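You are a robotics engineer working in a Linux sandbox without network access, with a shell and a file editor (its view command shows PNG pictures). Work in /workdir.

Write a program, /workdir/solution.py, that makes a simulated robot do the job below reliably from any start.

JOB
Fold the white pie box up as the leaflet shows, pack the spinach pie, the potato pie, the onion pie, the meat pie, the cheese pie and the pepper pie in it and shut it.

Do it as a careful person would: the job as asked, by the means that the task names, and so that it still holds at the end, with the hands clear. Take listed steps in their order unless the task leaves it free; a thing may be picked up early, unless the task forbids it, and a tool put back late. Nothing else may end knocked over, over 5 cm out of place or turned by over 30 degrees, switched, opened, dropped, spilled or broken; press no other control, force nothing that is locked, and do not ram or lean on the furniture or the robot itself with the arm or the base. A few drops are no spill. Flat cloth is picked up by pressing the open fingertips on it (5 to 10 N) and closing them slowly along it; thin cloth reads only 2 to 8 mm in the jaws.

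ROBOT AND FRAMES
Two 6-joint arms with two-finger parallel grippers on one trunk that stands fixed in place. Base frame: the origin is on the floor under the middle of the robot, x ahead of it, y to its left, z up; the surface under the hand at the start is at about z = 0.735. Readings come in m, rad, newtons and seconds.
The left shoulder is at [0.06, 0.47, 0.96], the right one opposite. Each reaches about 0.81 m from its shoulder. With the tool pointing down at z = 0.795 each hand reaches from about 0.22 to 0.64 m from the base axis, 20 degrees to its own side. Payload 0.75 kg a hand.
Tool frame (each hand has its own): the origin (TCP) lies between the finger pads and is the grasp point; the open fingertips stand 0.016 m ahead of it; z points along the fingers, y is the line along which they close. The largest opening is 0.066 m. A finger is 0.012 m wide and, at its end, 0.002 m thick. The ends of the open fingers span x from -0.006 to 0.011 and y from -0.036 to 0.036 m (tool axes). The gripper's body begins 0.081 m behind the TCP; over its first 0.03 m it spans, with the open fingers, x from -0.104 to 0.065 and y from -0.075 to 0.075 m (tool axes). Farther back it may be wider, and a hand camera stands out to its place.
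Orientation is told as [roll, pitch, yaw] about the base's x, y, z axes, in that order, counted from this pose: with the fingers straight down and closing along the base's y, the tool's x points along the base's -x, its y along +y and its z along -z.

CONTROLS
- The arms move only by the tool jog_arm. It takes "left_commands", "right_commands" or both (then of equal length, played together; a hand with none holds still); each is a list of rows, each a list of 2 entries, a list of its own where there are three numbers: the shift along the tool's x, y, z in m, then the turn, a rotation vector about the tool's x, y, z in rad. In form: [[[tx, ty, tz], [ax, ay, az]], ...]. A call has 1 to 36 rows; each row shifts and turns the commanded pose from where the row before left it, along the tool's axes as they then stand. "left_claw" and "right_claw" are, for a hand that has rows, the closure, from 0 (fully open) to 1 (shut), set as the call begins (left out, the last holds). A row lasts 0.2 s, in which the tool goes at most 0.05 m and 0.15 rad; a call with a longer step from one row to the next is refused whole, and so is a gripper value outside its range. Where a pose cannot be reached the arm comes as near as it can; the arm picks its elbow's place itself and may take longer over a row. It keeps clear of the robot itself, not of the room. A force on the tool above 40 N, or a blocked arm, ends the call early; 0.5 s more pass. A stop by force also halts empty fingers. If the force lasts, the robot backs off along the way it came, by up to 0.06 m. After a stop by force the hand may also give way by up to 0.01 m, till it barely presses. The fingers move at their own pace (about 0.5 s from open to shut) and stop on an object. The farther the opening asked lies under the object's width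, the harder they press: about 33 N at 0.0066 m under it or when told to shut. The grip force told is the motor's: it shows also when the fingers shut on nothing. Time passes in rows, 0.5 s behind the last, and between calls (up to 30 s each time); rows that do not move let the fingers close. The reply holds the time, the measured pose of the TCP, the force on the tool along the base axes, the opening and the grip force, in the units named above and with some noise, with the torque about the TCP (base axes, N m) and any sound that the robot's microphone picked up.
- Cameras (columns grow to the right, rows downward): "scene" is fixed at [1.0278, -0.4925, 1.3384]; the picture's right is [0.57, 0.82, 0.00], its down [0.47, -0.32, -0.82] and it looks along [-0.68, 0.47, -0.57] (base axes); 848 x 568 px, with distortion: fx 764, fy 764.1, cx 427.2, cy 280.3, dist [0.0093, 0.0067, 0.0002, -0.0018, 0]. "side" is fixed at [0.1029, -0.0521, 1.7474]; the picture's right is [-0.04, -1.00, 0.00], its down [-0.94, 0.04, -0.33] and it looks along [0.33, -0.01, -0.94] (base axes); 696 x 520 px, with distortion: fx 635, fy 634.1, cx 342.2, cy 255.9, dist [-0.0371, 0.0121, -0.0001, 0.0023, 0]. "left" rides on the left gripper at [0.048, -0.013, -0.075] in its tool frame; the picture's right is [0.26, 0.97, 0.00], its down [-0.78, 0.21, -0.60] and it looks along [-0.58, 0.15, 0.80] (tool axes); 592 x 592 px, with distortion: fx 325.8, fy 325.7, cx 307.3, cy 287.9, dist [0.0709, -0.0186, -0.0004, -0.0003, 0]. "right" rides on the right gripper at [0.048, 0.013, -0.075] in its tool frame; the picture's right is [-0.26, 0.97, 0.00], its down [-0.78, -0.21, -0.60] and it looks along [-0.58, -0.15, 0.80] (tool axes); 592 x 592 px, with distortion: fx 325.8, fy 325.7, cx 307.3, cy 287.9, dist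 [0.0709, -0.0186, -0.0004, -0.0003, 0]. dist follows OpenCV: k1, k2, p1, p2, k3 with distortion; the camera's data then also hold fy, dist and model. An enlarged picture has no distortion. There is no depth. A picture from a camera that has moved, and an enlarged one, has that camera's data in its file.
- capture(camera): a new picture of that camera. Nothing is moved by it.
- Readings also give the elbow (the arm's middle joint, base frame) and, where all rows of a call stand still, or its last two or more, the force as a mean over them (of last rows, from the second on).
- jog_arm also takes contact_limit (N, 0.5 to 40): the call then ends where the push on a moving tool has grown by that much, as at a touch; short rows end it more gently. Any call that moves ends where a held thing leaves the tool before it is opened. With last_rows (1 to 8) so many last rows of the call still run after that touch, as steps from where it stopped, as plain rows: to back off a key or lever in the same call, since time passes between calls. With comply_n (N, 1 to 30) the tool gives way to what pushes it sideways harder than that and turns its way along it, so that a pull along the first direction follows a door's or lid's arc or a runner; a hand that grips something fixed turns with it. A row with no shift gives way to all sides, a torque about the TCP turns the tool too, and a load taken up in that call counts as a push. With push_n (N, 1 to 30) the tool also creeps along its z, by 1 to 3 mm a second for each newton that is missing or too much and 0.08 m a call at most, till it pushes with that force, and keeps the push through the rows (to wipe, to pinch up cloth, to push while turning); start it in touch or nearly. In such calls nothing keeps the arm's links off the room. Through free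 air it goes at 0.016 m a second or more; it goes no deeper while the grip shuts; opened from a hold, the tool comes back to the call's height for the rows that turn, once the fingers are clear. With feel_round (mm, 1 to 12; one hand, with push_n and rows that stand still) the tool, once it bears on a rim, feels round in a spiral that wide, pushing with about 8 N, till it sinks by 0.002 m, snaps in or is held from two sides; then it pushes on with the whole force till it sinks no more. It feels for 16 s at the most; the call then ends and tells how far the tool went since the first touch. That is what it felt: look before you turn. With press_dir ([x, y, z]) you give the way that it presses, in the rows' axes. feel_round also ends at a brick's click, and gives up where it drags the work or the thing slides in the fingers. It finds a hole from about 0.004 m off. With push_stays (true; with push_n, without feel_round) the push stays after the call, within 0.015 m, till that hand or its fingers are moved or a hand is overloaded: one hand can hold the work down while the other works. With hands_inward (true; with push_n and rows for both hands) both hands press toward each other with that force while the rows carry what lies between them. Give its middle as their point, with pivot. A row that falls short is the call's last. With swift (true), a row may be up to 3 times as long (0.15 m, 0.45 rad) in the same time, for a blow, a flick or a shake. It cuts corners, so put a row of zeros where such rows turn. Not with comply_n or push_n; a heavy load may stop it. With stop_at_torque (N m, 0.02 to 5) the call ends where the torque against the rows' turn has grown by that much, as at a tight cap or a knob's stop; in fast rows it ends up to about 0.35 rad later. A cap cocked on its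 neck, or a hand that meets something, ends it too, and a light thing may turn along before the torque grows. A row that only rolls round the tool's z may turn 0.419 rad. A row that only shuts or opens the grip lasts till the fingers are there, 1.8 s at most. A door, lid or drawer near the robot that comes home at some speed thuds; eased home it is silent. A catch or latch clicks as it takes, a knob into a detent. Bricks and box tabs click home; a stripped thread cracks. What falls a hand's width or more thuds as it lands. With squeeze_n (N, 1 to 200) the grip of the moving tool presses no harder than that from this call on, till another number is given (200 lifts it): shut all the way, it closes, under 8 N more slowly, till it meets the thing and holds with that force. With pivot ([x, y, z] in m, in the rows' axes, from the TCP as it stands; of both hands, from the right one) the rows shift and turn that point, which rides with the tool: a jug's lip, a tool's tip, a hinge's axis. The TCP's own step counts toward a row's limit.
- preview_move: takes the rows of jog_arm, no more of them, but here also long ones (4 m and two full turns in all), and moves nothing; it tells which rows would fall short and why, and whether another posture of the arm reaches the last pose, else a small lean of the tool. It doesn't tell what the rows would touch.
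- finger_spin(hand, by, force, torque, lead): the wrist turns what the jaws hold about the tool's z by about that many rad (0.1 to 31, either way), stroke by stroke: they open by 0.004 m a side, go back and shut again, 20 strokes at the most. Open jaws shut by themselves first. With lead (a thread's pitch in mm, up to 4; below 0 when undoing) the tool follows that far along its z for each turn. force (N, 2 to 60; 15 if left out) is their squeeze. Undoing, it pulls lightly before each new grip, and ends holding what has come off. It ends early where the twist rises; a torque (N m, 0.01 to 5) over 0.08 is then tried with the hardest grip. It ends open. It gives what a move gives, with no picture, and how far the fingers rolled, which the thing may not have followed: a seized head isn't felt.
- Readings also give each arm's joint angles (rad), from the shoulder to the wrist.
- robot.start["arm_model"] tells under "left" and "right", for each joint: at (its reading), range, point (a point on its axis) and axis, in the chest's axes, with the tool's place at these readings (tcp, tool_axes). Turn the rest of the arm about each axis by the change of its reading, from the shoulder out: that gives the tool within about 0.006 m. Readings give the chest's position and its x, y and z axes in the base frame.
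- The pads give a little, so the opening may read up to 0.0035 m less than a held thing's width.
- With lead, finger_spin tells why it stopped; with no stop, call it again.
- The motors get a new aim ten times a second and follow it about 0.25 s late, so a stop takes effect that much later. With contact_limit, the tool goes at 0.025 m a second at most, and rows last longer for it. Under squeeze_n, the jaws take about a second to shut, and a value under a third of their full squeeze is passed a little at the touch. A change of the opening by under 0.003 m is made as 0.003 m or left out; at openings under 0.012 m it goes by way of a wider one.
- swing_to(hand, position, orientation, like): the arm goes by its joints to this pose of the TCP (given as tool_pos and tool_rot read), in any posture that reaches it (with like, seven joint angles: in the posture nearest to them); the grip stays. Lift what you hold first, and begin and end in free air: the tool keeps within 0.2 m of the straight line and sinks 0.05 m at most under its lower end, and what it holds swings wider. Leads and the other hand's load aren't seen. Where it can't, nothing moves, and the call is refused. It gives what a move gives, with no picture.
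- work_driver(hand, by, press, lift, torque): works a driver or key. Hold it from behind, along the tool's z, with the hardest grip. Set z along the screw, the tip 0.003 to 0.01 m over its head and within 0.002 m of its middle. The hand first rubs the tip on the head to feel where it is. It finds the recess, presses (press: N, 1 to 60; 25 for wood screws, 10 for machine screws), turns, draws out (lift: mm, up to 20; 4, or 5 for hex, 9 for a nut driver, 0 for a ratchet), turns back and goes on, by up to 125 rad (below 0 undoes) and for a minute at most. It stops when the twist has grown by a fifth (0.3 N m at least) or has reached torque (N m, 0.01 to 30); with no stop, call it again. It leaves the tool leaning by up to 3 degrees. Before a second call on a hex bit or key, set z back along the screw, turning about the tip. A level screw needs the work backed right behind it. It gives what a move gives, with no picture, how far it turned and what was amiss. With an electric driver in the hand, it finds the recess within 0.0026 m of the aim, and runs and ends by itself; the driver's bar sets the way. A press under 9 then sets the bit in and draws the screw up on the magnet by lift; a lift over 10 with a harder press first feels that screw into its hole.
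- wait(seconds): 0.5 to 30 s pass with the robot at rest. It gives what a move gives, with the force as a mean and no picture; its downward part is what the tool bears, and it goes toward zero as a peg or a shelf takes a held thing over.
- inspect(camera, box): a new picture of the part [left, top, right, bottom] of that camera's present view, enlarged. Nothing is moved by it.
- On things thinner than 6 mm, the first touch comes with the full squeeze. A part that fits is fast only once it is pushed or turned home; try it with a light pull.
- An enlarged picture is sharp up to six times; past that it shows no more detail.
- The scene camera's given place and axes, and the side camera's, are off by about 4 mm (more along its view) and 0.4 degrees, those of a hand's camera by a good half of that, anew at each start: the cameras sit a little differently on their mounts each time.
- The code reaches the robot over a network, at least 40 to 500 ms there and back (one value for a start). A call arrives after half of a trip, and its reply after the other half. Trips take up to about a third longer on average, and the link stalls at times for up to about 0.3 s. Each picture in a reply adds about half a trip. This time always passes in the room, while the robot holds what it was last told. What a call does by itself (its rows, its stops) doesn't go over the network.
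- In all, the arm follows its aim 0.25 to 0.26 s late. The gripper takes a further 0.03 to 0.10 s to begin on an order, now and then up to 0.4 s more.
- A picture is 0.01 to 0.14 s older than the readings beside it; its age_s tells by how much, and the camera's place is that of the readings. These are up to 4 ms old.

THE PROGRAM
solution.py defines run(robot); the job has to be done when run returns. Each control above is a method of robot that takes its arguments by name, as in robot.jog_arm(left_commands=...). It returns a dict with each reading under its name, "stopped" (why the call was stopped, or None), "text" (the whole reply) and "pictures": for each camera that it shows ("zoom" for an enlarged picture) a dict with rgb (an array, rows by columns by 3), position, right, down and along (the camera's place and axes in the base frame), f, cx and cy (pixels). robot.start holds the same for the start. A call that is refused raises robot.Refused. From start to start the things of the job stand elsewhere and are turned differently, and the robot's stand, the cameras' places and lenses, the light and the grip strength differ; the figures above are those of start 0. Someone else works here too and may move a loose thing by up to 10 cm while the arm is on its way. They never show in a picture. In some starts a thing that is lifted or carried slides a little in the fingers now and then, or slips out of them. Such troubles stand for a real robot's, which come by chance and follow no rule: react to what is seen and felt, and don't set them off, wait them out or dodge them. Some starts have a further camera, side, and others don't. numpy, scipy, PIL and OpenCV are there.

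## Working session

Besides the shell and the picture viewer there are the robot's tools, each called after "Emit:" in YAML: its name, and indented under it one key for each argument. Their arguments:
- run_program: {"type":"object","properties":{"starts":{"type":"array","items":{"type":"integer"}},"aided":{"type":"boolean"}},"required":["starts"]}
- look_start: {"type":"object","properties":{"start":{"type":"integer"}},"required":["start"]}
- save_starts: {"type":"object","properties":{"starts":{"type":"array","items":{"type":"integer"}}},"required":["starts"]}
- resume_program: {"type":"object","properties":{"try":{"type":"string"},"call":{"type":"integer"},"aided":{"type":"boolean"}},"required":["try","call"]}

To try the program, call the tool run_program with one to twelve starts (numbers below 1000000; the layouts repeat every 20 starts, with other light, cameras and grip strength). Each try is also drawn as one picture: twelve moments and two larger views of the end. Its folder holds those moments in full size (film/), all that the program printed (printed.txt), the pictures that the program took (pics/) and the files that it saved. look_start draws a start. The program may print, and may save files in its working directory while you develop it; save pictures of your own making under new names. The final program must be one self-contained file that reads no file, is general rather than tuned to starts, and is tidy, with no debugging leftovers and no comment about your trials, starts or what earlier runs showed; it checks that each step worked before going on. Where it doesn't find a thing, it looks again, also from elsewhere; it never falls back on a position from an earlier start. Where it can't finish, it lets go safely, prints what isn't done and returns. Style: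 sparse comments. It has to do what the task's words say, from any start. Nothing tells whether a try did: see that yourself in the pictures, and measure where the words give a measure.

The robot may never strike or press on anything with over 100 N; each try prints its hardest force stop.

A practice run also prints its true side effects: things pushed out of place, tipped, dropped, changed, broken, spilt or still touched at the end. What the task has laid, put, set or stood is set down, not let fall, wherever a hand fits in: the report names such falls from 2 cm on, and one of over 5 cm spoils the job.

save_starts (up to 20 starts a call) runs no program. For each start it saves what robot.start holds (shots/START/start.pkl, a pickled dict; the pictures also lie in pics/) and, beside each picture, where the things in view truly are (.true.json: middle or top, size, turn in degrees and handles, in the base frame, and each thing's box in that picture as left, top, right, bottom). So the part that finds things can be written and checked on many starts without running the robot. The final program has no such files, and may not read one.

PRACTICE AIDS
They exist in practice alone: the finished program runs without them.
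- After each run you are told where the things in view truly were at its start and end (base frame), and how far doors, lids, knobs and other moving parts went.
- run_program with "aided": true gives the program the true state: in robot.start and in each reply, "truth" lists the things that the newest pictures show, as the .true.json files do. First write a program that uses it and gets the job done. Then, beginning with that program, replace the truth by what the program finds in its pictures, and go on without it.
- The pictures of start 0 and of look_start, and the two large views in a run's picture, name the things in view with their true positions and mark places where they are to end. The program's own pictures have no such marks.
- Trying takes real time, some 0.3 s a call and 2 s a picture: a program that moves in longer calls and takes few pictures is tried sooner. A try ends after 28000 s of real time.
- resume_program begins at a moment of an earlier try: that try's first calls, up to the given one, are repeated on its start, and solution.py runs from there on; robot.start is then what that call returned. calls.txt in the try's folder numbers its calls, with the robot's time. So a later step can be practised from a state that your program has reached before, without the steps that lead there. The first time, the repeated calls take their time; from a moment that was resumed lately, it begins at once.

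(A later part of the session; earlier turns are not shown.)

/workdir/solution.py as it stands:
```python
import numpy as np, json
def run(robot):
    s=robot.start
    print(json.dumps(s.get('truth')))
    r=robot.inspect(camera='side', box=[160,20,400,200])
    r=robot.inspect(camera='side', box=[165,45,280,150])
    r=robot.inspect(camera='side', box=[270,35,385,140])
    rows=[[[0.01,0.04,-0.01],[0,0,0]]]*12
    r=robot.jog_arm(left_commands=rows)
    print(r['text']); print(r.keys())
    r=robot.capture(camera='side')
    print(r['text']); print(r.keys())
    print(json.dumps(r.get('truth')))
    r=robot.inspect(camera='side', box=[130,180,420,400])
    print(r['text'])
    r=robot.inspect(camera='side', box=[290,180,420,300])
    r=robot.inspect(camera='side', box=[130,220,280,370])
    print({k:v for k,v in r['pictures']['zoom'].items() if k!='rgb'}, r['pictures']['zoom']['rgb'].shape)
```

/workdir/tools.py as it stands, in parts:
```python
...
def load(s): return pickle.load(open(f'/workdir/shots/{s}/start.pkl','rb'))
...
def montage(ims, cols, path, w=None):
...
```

View /workdir/pics/m0.png

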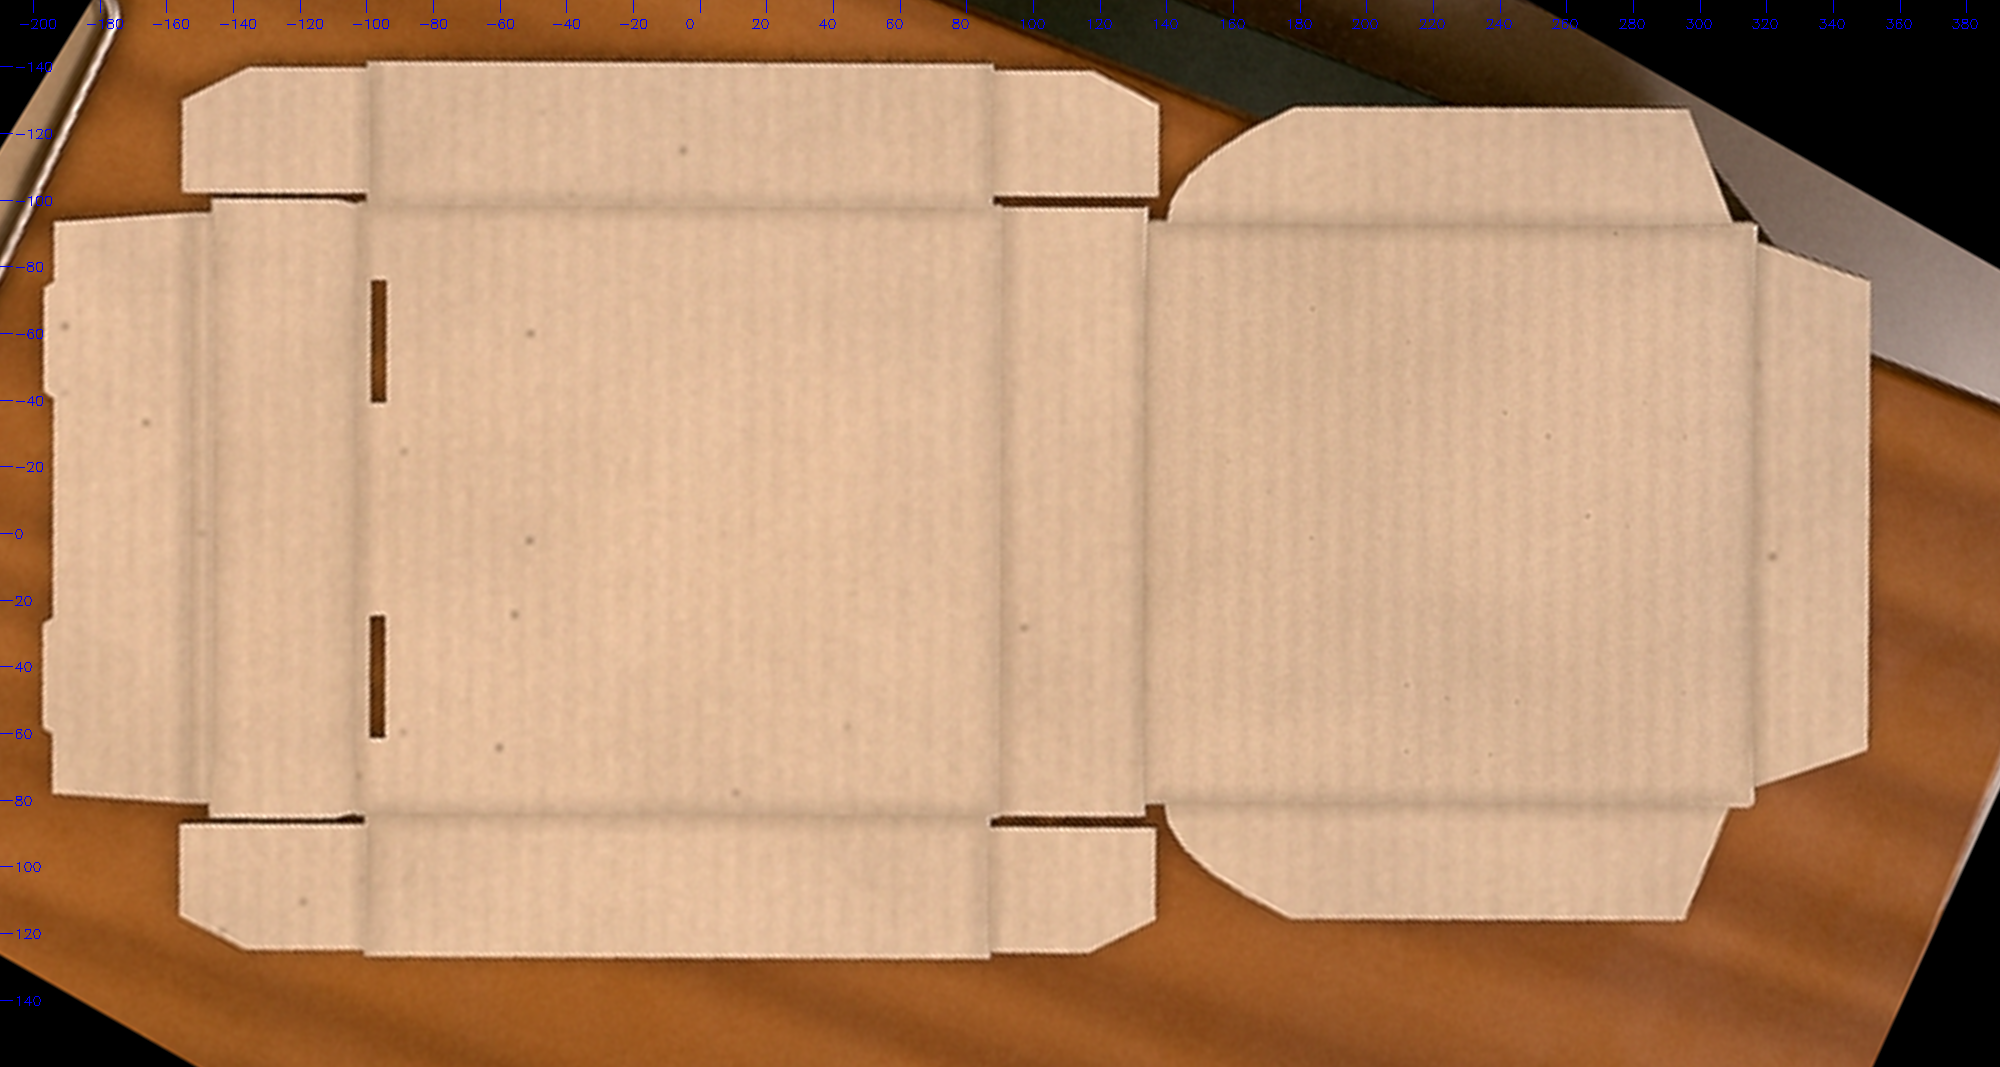

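```bash
cd /workdir; mkdir -p src
cat > src/a_core.py <<'EOF'
import numpy as np
import cv2
from scipy.optimize import least_squares
from scipy.spatial.transform import Rotation as Rot

DOWN = np.diag([-1.0, 1.0, -1.0])
TIP = 0.016
EX, EY, EZ = np.eye(3)


def rotv(v):
    return cv2.Rodrigues(np.asarray(v, float))[0]


def logr(R):
    return Rot.from_matrix(R).as_rotvec()


def unit(v):
    v = np.asarray(v, float)
    return v / np.linalg.norm(v)


def pose(p, R=np.eye(3)):
    T = np.eye(4)
    T[:3, :3], T[:3, 3] = R, p
    return T


def inv(T):
    return pose(-T[:3, :3].T @ T[:3, 3], T[:3, :3].T)


def apply(T, P):
    return np.asarray(P, float) @ T[:3, :3].T + T[:3, 3]


def turn_about(point, axis, angle):
    R = rotv(np.asarray(axis, float) * angle)
    return pose(point - R @ point, R)


def blend(A, B, s):
    return pose(A[:3, 3] + s * (B[:3, 3] - A[:3, 3]), A[:3, :3] @ rotv(s * logr(A[:3, :3].T @ B[:3, :3])))


def line(A, B, step=0.03, turn=0.12):
    n = max(np.linalg.norm(B[:3, 3] - A[:3, 3]) / step, np.linalg.norm(logr(A[:3, :3].T @ B[:3, :3])) / turn)
    n = max(1, int(np.ceil(n - 1e-9)))
    return [blend(A, B, (i + 1) / n) for i in range(n)]


def aim(heading, lean, roll=0.0):
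    """Tool axes: fingers lean from straight down toward the heading; the camera is below them at roll 0."""
    h, l, r = np.radians([heading, lean, roll])
    return rotv(EZ * h) @ rotv(-EY * l) @ DOWN @ rotv(EZ * r)


class Chain:
    """Kinematics of one arm from the robot's own description."""

    def __init__(self, model, chest):
        keep = [0, 1, 3, 4, 5, 6]
        self.keep = keep
        self.at = np.array(model['at'])[keep]
        self.range = np.array(model['range'])[keep]
        self.point = np.array(model['point'])[keep] + chest
        self.axis = np.array([unit(model['axis'][i]) for i in keep])
        u, _, vt = np.linalg.svd(np.array(model['tool_axes']).T)
        self.home = pose(np.array(model['tcp']) + chest, u @ vt)

    def frames(self, q):
        T, pts, axes = np.eye(4), [], []
        for p, a, d in zip(self.point, self.axis, q - self.at):
            pts.append(apply(T, p))
            axes.append(T[:3, :3] @ a)
            T = T @ turn_about(p, a, d)
        return T @ self.home, np.array(pts), np.array(axes)

    def fk(self, q):
        return self.frames(q)[0]

    def jac(self, q):
        T, pts, axes = self.frames(q)
        return T, np.vstack([np.cross(axes, T[:3, 3] - pts).T, axes.T])

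    def ik(self, goal, q):
        q = np.array(q, float)
        for _ in range(60):
            T, J = self.jac(q)
            e = np.r_[goal[:3, 3] - T[:3, 3], logr(goal[:3, :3] @ T[:3, :3].T)]
            if np.abs(e).max() < 1e-4:
                break
            d = J.T @ np.linalg.solve(J @ J.T + 1e-4 * np.eye(6), e)
            q = np.clip(q + d * min(1, 0.3 / np.abs(d).max()), *self.range.T)
        return q, np.abs(e).max()
EOF
cat > src/x_exp1.py <<'EOF'
import pickle
def run(robot):
    r=robot.start
    def meas(r,h): return pose(r[h+'_tool_pos'], Rot.from_euler('xyz',r[h+'_tool_rot']).as_matrix()@DOWN)
    cmd={h:meas(r,h) for h in ('left','right')}
    log=[]
    def go(h,T,claw=None,hold=2):
        ps=line(cmd[h],T,0.04,0.14)+[T]*hold
        while ps:
            rows=[]
            for P in ps[:36]:
                D=inv(cmd[h])@P; rows.append([D[:3,3].tolist(),logr(D[:3,:3]).tolist()]); cmd[h]=P
            ps=ps[36:]
            kw={h+'_commands':rows}
            if claw is not None: kw[h+'_claw']=claw
            r=robot.jog_arm(**kw)
        M=meas(r,h)
        print(h,'t',r['t'],'err',np.round((M[:3,3]-T[:3,3])*1000,1),np.round(np.degrees(logr(M[:3,:3]@T[:3,:3].T)),1),'F',r[h+'_ft_force'],r[h+'_joint angles'],r['stopped'],list(r['pictures']))
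        return r
    def snap(h,r):
        c=robot.capture(camera=h)
        log.append((h,cmd[h].copy(),{k:v for k,v in r.items() if k!='pictures'},c['pictures'][h]))
    for h,sg in (('left',1),('right',-1)):
        if h=='right': go('left',pose([0.3,0.42,1.0],aim(0,0)))
        for (x,y,z,hd,ln,ro) in [(0.35,0.05,0.95,0,0,0),(0.35,0.05,0.95,0,0,0),(0.33,0.13,0.92,-50,0,0),(0.36,0.1,0.85,-50,10,0),(0.40,0.05,0.85,-50,30,180),(0.40,0.05,0.80,-50,45,180),(0.42,0.0,0.80,-90,45,180),(0.42,0.0,0.80,-90,45,90),(0.42,0.0,0.85,-90,30,0),(0.36,0.1,0.85,-50,10,0),(0.35,0.05,0.95,0,0,0)]:
            if ro==180: ro=150
            r=go(h,pose([x,y*sg,z],aim(hd*sg,ln,-ro*sg)),claw=1.0 if z<0.9 else 0.0)
            snap(h,r)
    pickle.dump(log,open('log.pkl','wb'))
EOF
cat src/a_core.py src/x_exp1.py > solution.py; python3 - <<'EOF'
import sys; sys.path.insert(0,'/workdir/src')
from a_core import *
from tools import *
d=load(13)
for h,sg in (('left',1),('right',-1)):
    ch=Chain(d['arm_model'][h],np.array(d['chest position'])); q=ch.at.copy()
    print(np.round(ch.fk(q),3), d[h+'_tool_pos'])
    T0=ch.fk(q)
    for (x,y,z,hd,ln,ro) in [(0.35,0.05,0.95,0,0,0),(0.33,0.13,0.92,-50,0,0),(0.36,0.1,0.85,-50,10,0),(0.40,0.05,0.85,-50,30,150),(0.40,0.05,0.80,-50,45,150),(0.42,0.0,0.80,-90,45,150),(0.42,0.0,0.80,-90,45,90),(0.42,0.0,0.85,-90,30,0),(0.36,0.1,0.85,-50,10,0),(0.35,0.05,0.95,0,0,0)]:
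        T=pose([x,y*sg,z],aim(hd*sg,ln,-ro*sg))
        for P in line(T0,T): q,e=ch.ik(P,q)
        T0=T; print(np.round(q,2),round(e,4))
EOF
```

```text
[[-1.     0.    -0.006  0.289]
 [ 0.     1.     0.012  0.029]
 [ 0.007  0.012 -1.     1.065]
 [ 0.     0.     0.     1.   ]] [0.2889, 0.0289, 1.0648]
[0.97 0.57 1.1  0.   1.47 0.97] 0.0
[0.9  0.33 1.6  0.   1.21 0.03] 0.0
[ 0.89  0.46  1.66 -0.    0.85  0.02] 0.0
[ 0.89  0.5   1.69 -0.02  0.43  2.66] 0.0
[ 0.9   0.58  1.9   0.13 -0.13  2.5 ] 0.0
[ 0.74  0.79  1.47 -2.01 -0.62  3.05] 0.7072
[ 0.74  0.79  1.46 -2.02 -0.62  3.01] 0.0
[ 0.8   0.72  1.27 -2.65 -0.82  2.09] 0.0
[ 0.89  0.46  1.66 -3.05 -0.85  3.05] 0.0569
[ 0.97  0.53  1.17 -3.05 -1.39  3.05] 1.0446
[[-1.000e+00 -2.000e-03 -8.000e-03  4.250e-01]
 [-2.000e-03  1.000e+00 -1.000e-03 -3.320e-01]
 [ 8.000e-03 -1.000e-03 -1.000e+00  1.004e+00]
 [ 0.000e+00  0.000e+00  0.000e+00  1.000e+00]] [0.4249, -0.3319, 1.0035]
[0.97 0.57 1.1  0.   1.47 0.97] 0.0
[0.9  0.33 1.6  0.   1.21 0.03] 0.0
[ 0.89  0.46  1.66 -0.    0.85  0.02] 0.0
[ 0.89  0.5   1.69 -0.02  0.43  2.66] 0.0
[ 0.9   0.58  1.9   0.13 -0.12  2.5 ] 0.0
[ 0.74  0.79  1.47 -2.01 -0.62  3.05] 0.7084
[ 0.74  0.79  1.46 -2.02 -0.62  3.01] 0.0
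[ 0.8   0.72  1.27 -2.65 -0.82  2.09] 0.0
[ 0.89  0.45  1.66 -3.05 -0.85  3.05] 0.0575
[ 0.97  0.53  1.17 -3.05 -1.39  3.05] 1.0453
```

```bash
cd /workdir; python3 - <<'EOF'
s=open('src/x_exp1.py').read()
old=s[s.index("[(0.35,0.05,0.95,0,0,0),(0.35"):s.index(":\n            if ro==180")]
s=s.replace(old,"[(0.35,0.05,0.95,0,0,0),(0.35,0.05,0.95,0,0,0),(0.33,0.10,0.92,-50,0,0),(0.36,0.05,0.85,-50,10,0),(0.42,0.05,0.85,-50,25,80),(0.42,0.0,0.80,-50,30,150),(0.42,0.0,0.80,-50,30,60),(0.42,0.0,0.80,-90,30,0),(0.48,0.0,0.80,-70,30,0),(0.30,0.05,0.80,-70,10,0),(0.36,0.05,0.85,-50,10,0),(0.35,0.05,0.95,0,0,0)]")
s=s.replace("    pickle.dump","""    r=go('right',pose([0.45,-0.05,0.85],aim(40,75,0)),claw=0.0)
    def zoom(r):
        for cam in ('side','scene'):
            p=robot.start['pictures'][cam]
            T=meas(r,'right'); P=apply(T,[0,0,-0.05]); d=P-p['position']; z=d@p['along']
            u,v=p['f']*(d@p['right'])/z+p['cx'],p['f']*(d@p['down'])/z+p['cy']; w=p['f']*0.13/z
            try: robot.inspect(camera=cam,box=[int(u-w),int(v-w*.75),int(u+w),int(v+w*.75)])
            except Exception as e: print(e)
    zoom(r); print(r['text'])
    r=go('right',pose([0.45,-0.05,0.85],aim(40,75,0)),claw=1.0,hold=5); zoom(r); print(r['text'])
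    r=go('right',pose([0.45,-0.05,0.85],aim(40,75,90)),claw=1.0); zoom(r); print(r['text'])
    pickle.dump""")
open('src/x_exp1.py','w').write(s)
EOF
cat src/a_core.py src/x_exp1.py > solution.py
```

```text
(no output)
```

Emit:
run_program:
  starts: [13]

```text
start 13: the program ran to its end; ended at 71 s after 58 calls; force stops 0; side effects: none; picture: runs/003_start13/film.png
truly, at the start (base frame, m): white pie box middle [0.437, 0.024, 0.736], turned -1.0 degrees; spinach pie middle [0.407, -0.229, 0.75], turned -99.0 degrees; white pie box inside top [0.437, 0.026, 0.738], turned -1.0 degrees; potato pie middle [0.487, -0.234, 0.75], turned -90.0 degrees; onion pie middle [0.567, -0.239, 0.75], turned -81.0 degrees; meat pie middle [0.406, -0.31, 0.75], turned -99.0 degrees; cheese pie middle [0.486, -0.314, 0.75], turned -90.0 degrees; pepper pie middle [0.566, -0.319, 0.75], turned -81.0 degrees; pierced wind cover middle [0.432, -0.455, 0.77], turned -90.0 degrees; baking tray middle [0.488, -0.274, 0.739], turned -93.0 degrees; bowl grommet middle [0.337, -0.45, 0.755], turned -90.0 degrees; brass shaft sleeve middle [0.332, -0.53, 0.775], turned -90.0 degrees; clay pipe bowl middle [0.412, -0.555, 0.772], turned -90.0 degrees; white pie box inner wall middle [0.433, -0.143, 0.736], turned to 0.0 degrees (shut 90.0, open 0.0); white pie box left side middle [0.323, 0.027, 0.736], turned to 0.0 degrees (shut 90.0, open 0.0); white pie box wall top middle [0.433, -0.119, 0.736], turned to 0.0 degrees (shut 90.0, open 0.0)
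truly, at the end (base frame, m): white pie box middle [0.437, 0.024, 0.736], turned -1.0 degrees; spinach pie middle [0.407, -0.229, 0.75], turned -99.0 degrees; white pie box inside top [0.437, 0.026, 0.738], turned -1.0 degrees; potato pie middle [0.487, -0.234, 0.75], turned -90.0 degrees; onion pie middle [0.567, -0.239, 0.75], turned -81.0 degrees; meat pie middle [0.406, -0.31, 0.75], turned -99.0 degrees; cheese pie middle [0.486, -0.314, 0.75], turned -90.0 degrees; pepper pie middle [0.566, -0.319, 0.75], turned -81.0 degrees; white pie box front wall middle [0.434, -0.094, 0.736], turned to -0.0 degrees (shut 90.0, open 0.0); white pie box wall top middle [0.433, -0.119, 0.736], turned to 0.0 degrees (shut 90.0, open 0.0); white pie box inner wall middle [0.433, -0.143, 0.736], turned to 0.0 degrees (shut 90.0, open 0.0); white pie box right front ear middle [0.547, -0.098, 0.736], turned to -0.0 degrees (shut 90.0, open 0.0); white pie box right side middle [0.55, 0.022, 0.736], turned to 0.0 degrees (shut 90.0, open 0.0); white pie box left front ear middle [0.321, -0.093, 0.736], turned to -0.0 degrees (shut 90.0, open 0.0); white pie box left side middle [0.323, 0.027, 0.736], turned to 0.0 degrees (shut 90.0, open 0.0); white pie box back wall middle [0.439, 0.143, 0.736], turned to -0.0 degrees (shut 90.0, open 0.0)
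truly, parts that move: white pie box inner wall turns from 90 (shut) to 0 (open) degrees: 0 at the start, 0 to 0 on the way, 0 at the end; white pie box left side turns from 90 (shut) to 0 (open) degrees: 0 at the start, 0 to 0 on the way, 0 at the end; white pie box wall top turns from 90 (shut) to 0 (open) degrees: 0 at the start, 0 to 0 on the way, 0 at the end; white pie box left back ear turns from 90 (shut) to 0 (open) degrees: 0 at the start, 0 to 0 on the way, 0 at the end; white pie box back wall turns from 90 (shut) to 0 (open) degrees: -0 at the start, -0 to -0 on the way, -0 at the end; white pie box left front ear turns from 90 (shut) to 0 (open) degrees: -0 at the start, -0 to -0 on the way, -0 at the end; white pie box front wall turns from 90 (shut) to 0 (open) degrees: -0 at the start, -0 to -0 on the way, -0 at the end; white pie box left lid wing turns from 90 (shut) to 0 (open) degrees: 0 at the start, 0 to 0 on the way, 0 at the end
0.8568]
right_tool_rot: [-0.033, -1.318, 0.731]
right_ft_force: [1.3, 1.9, 4.2]
right_mean force: [1.5, 2.61, 3.88]
right_wrist_torque: [-0.18, 0.31, -0.01]
right_opening: 0.0661
right_grip_force: 0.0
right_joint angles: [0.885, 0.648, 0.0, 1.946, -2.882, 0.784, 2.993]
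right_elbow: [0.2049, -0.2931, 1.163]
right joints allow a turn about the tool's z of: [0.0, -5.934]
chest position: [-0.0001, -0.0001, 0.9601]
chest axes: [[1.0, 0.0, 0.0], [0.0, 1.0, 0.0], [0.0, 0.0, 1.0]]
right t 69.3 err [1.6 1.2 5.7] [ 0.1 -0.6  0.1] F [1.3, 1.9, 3.6] [0.883, 0.651, 0.0, 1.948, -2.889, 0.785, 3.002] None []
t: 69.3
left_tool_pos: [0.2972, 0.4198, 0.996]
left_tool_rot: [-0.017, 0.007, 0.002]
left_ft_force: [2.1, -0.5, -0.3]
left_mean force: [2.62, -0.71, -0.58]
left_wrist_torque: [0.01, -0.06, 0.02]
left_opening: 0.0661
left_grip_force: 0.1
left_joint angles: [0.194, -0.36, 0.0, 2.152, 0.019, 1.353, 0.19]
left_elbow: [0.0111, 0.4799, 1.2623]
right_tool_pos: [0.4516, -0.0488, 0.8557]
right_tool_rot: [-0.018, -1.318, 0.717]
right_ft_force: [1.3, 1.9, 3.6]
right_mean force: [0.95, 1.79, 4.2]
right_wrist_torque: [-0.18, 0.23, -0.02]
right_opening: 0.0
right_grip_force: 24.4
right_joint angles: [0.883, 0.651, 0.0, 1.948, -2.889, 0.785, 3.002]
right_elbow: [0.2049, -0.2931, 1.163]
right joints allow a turn about the tool's z of: [0.0, -5.934]
chest position: [-0.0001, -0.0001, 0.9601]
chest axes: [[1.0, 0.0, 0.0], [0.0, 1.0, 0.0], [0.0, 0.0, 1.0]]
right t 70.4 err [2.1 0.1 5. ] [-64.6 -54.   21.9] F [1.2, -0.5, 2.7] [0.887, 0.651, 0.0, 1.95, -2.869, 0.785, 3.047] None []
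t: 70.4
left_tool_pos: [0.2972, 0.4198, 0.996]
left_tool_rot: [-0.018, 0.005, 0.002]
left_ft_force: [2.2, -1.2, -0.6]
left_wrist_torque: [-0.02, -0.03, -0.02]
left_opening: 0.0661
left_grip_force: 0.1
left_joint angles: [0.194, -0.36, 0.0, 2.152, 0.019, 1.353, 0.19]
left_elbow: [0.0111, 0.4799, 1.2623]
right_tool_pos: [0.4521, -0.0499, 0.855]
right_tool_rot: [0.19, -1.309, 0.492]
right_ft_force: [1.2, -0.5, 2.7]
right_wrist_torque: [-0.03, -0.13, 0.05]
right_opening: 0.0
right_grip_force: 24.6
right_joint angles: [0.887, 0.651, 0.0, 1.95, -2.869, 0.785, 3.047]
right_elbow: [0.2049, -0.2931, 1.163]
right hand out of reach, approached as far as the arm can: row 1 (row 1: joint 6 at its end (1 is at the shoulder); short by 0.001 m and 0.052 rad)
right joints allow a turn about the tool's z of: [0.0, -6.109]
chest position: [-0.0001, -0.0001, 0.9601]
chest axes: [[1.0, 0.0, 0.0], [0.0, 1.0, 0.0], [0.0, 0.0, 1.0]]
```

```bash
cd /workdir; grep -E "^(left|right) t " runs/003_start13/printed.txt; ls runs/003_start13; ls runs/003_start13/pics | grep png | tr '\n' ' '; python3 -c "
from tools import *
import glob
P='runs/003_start13/pics/'
montage([Image.open(f) for f in sorted(glob.glob(P+'*zoom.png'))][:4],2,'pics/m0.png')
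montage([Image.open(f) for f in sorted(glob.glob(P+'*left.png'))][1:],4,'pics/m1.png',w=400)
"
```

```text
left t 1.8 err [ 0.6 -1.7  4.9] [-0.5 -0.3 -0.1] F [2.1, -4.6, 3.1] [0.967, 0.567, 0.0, 1.093, 0.002, 1.473, 0.963] None []
left t 3.2 err [ 0.6 -1.5  4.4] [-0.4 -0.2 -0.1] F [2.5, -3.3, 2.9] [0.967, 0.567, 0.0, 1.094, 0.002, 1.473, 0.963] None []
left t 5.8 err [ -0.7  -0.2 -10.4] [ 0.8  0.9 -0.1] F [7.3, -11.5, -1.7] [0.941, 0.429, 0.0, 1.477, 0.003, 1.257, 0.063] None []
left t 7.6 err [0.1 1.6 4.7] [-0.2  0.2 -0.1] F [-5.4, 6.8, 1.8] [0.953, 0.56, 0.0, 1.463, -0.012, 0.942, 0.086] None []
left t 10.9 err [-0.5 -2.1  1.5] [-0.1  0.2  0.1] F [2.7, -2.9, 2.2] [0.862, 0.562, 0.0, 1.531, 0.014, 0.613, 1.377] None []
left t 13.9 err [-0.3  1.3  6.3] [-0.5  0.1  0.1] F [-4.7, 8.0, 2.6] [0.923, 0.716, 0.0, 1.45, -0.047, 0.445, 2.705] None []
left t 17.5 err [ 0.4 -1.1  5.7] [-0.6  0.1  0.2] F [-2.2, 5.3, 1.5] [0.925, 0.724, 0.0, 1.438, -0.051, 0.452, 1.145] None []
left t 21.2 err [-1.9 -1.8  6.3] [-0.4 -0.   0.2] F [-9.3, 8.3, 2.8] [0.803, 0.791, 0.0, 1.304, 0.555, 0.726, -1.126] None []
left t 23.0 err [-4.3 -1.3  4.9] [-0.6  0.3 -0.4] F [-9.7, 9.0, 3.6] [0.775, 0.866, 0.0, 1.159, 0.375, 0.67, -0.695] None []
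left t 25.3 err [ -3.    0.4 -10.4] [0.6 0.5 0.1] F [5.3, -8.4, -5.1] [1.042, 0.593, 0.0, 1.658, 0.051, 0.733, -0.213] None []
left t 27.1 err [-3.7 -0.3 -9.4] [ 0.8  1.  -0.3] F [-1.6, 2.9, -4.1] [0.96, 0.593, 0.0, 1.454, -0.01, 0.942, 0.087] None []
left t 29.6 err [-0.5 -0.3 -7.1] [ 0.7  0.4 -0.4] F [-3.3, 5.4, -3.9] [0.967, 0.585, 0.0, 1.101, 0.0, 1.47, 0.96] None []
left t 32.8 err [-0.5 -1.2 -4.6] [-0.9  0.4  0. ] F [8.2, -3.5, 0.3] [0.197, -0.349, 0.0, 2.147, 0.017, 1.349, 0.192] None []
right t 35.5 err [ 1.  -2.5  0.4] [-0.1 -0.3  0.1] F [-8.7, -13.3, -3.7] [0.963, 0.564, 0.0, 1.114, -0.005, 1.464, 0.962] None []
right t 36.8 err [ 1.1 -2.3  0.5] [-0.1 -0.3  0.1] F [-8.2, -12.2, -3.8] [0.963, 0.564, 0.0, 1.112, -0.005, 1.464, 0.962] None []
right t 39.4 err [ -1.    0.7 -13.2] [-1.9  0.5  0. ] F [8.6, 11.8, -0.3] [0.948, 0.438, 0.0, 1.471, -0.01, 1.264, 0.079] None []
right t 41.1 err [ 1.4 -4.5  2.3] [-0.7 -0.3 -0.1] F [-6.0, -10.1, 1.5] [0.953, 0.565, 0.0, 1.461, -0.031, 0.951, 0.096] None []
right t 44.5 err [ 0.5  0.4 -0.9] [-0.5  0.1  0.2] F [2.7, 4.8, 0.9] [0.862, 0.567, 0.0, 1.529, 0.003, 0.616, 1.375] None []
right t 47.5 err [ 0.9 -3.4  1.1] [-0.7 -0.1  0.2] F [-5.5, -7.4, 3.6] [0.923, 0.728, 0.0, 1.443, -0.072, 0.456, 2.717] None []
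right t 51.0 err [ 1.8 -1.8  1.7] [-0.3 -0.3 -0.2] F [-3.8, -4.3, 3.0] [0.925, 0.73, 0.0, 1.44, -0.08, 0.452, 1.162] None []
right t 54.8 err [ 0.1 -1.7  1.5] [-0.2 -0.5 -0.1] F [-9.3, -10.1, 2.0] [0.799, 0.796, 0.0, 1.307, 0.541, 0.721, -1.127] None []
right t 56.6 err [-0.7 -2.4  1.3] [-0.7 -0.1  0.2] F [-11.0, -10.0, 3.3] [0.773, 0.874, 0.0, 1.147, 0.34, 0.677, -0.674] None []
right t 58.8 err [  2.1  -2.2 -13.8] [-1.3  0.1  0.1] F [6.6, 9.0, -6.7] [1.037, 0.606, 0.0, 1.646, 0.031, 0.74, -0.208] None []
right t 60.5 err [ -2.4  -3.8 -15.9] [-2.   0.6  0.4] F [-1.6, -2.0, -5.3] [0.96, 0.604, 0.0, 1.457, -0.031, 0.941, 0.096] None []
right t 63.1 err [ 0.8  0.  -7.6] [-1.1  0.1  0.2] F [-5.8, -9.3, -3.8] [0.969, 0.59, 0.0, 1.096, -0.009, 1.473, 0.965] None []
right t 66.6 err [1.5 1.9 6.8] [-0.  -0.7  0.1] F [1.3, 1.9, 4.2] [0.885, 0.648, 0.0, 1.946, -2.882, 0.784, 2.993] None []
right t 69.3 err [1.6 1.2 5.7] [ 0.1 -0.6  0.1] F [1.3, 1.9, 3.6] [0.883, 0.651, 0.0, 1.948, -2.889, 0.785, 3.002] None []
right t 70.4 err [2.1 0.1 5. ] [-64.6 -54.   21.9] F [1.2, -0.5, 2.7] [0.887, 0.651, 0.0, 1.95, -2.869, 0.785, 3.047] None []
calls.txt
film
film.png
log.pkl
pics
printed.txt
solution.py
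000_left.png 000_right.png 000_scene.png 000_side.png 002_left.png 004_left.png 007_left.png 009_left.png 012_left.png 014_left.png 017_left.png 019_left.png 022_left.png 024_left.png 026_left.png 029_left.png 033_right.png 035_right.png 037_right.png 040_right.png 042_right.png 045_right.png 047_right.png 050_right.png 052_right.png 054_right.png 057_right.png 059_right.png 062_zoom.png 063_zoom.png 065_zoom.png 066_zoom.png 068_zoom.png 069_zoom.png 
```

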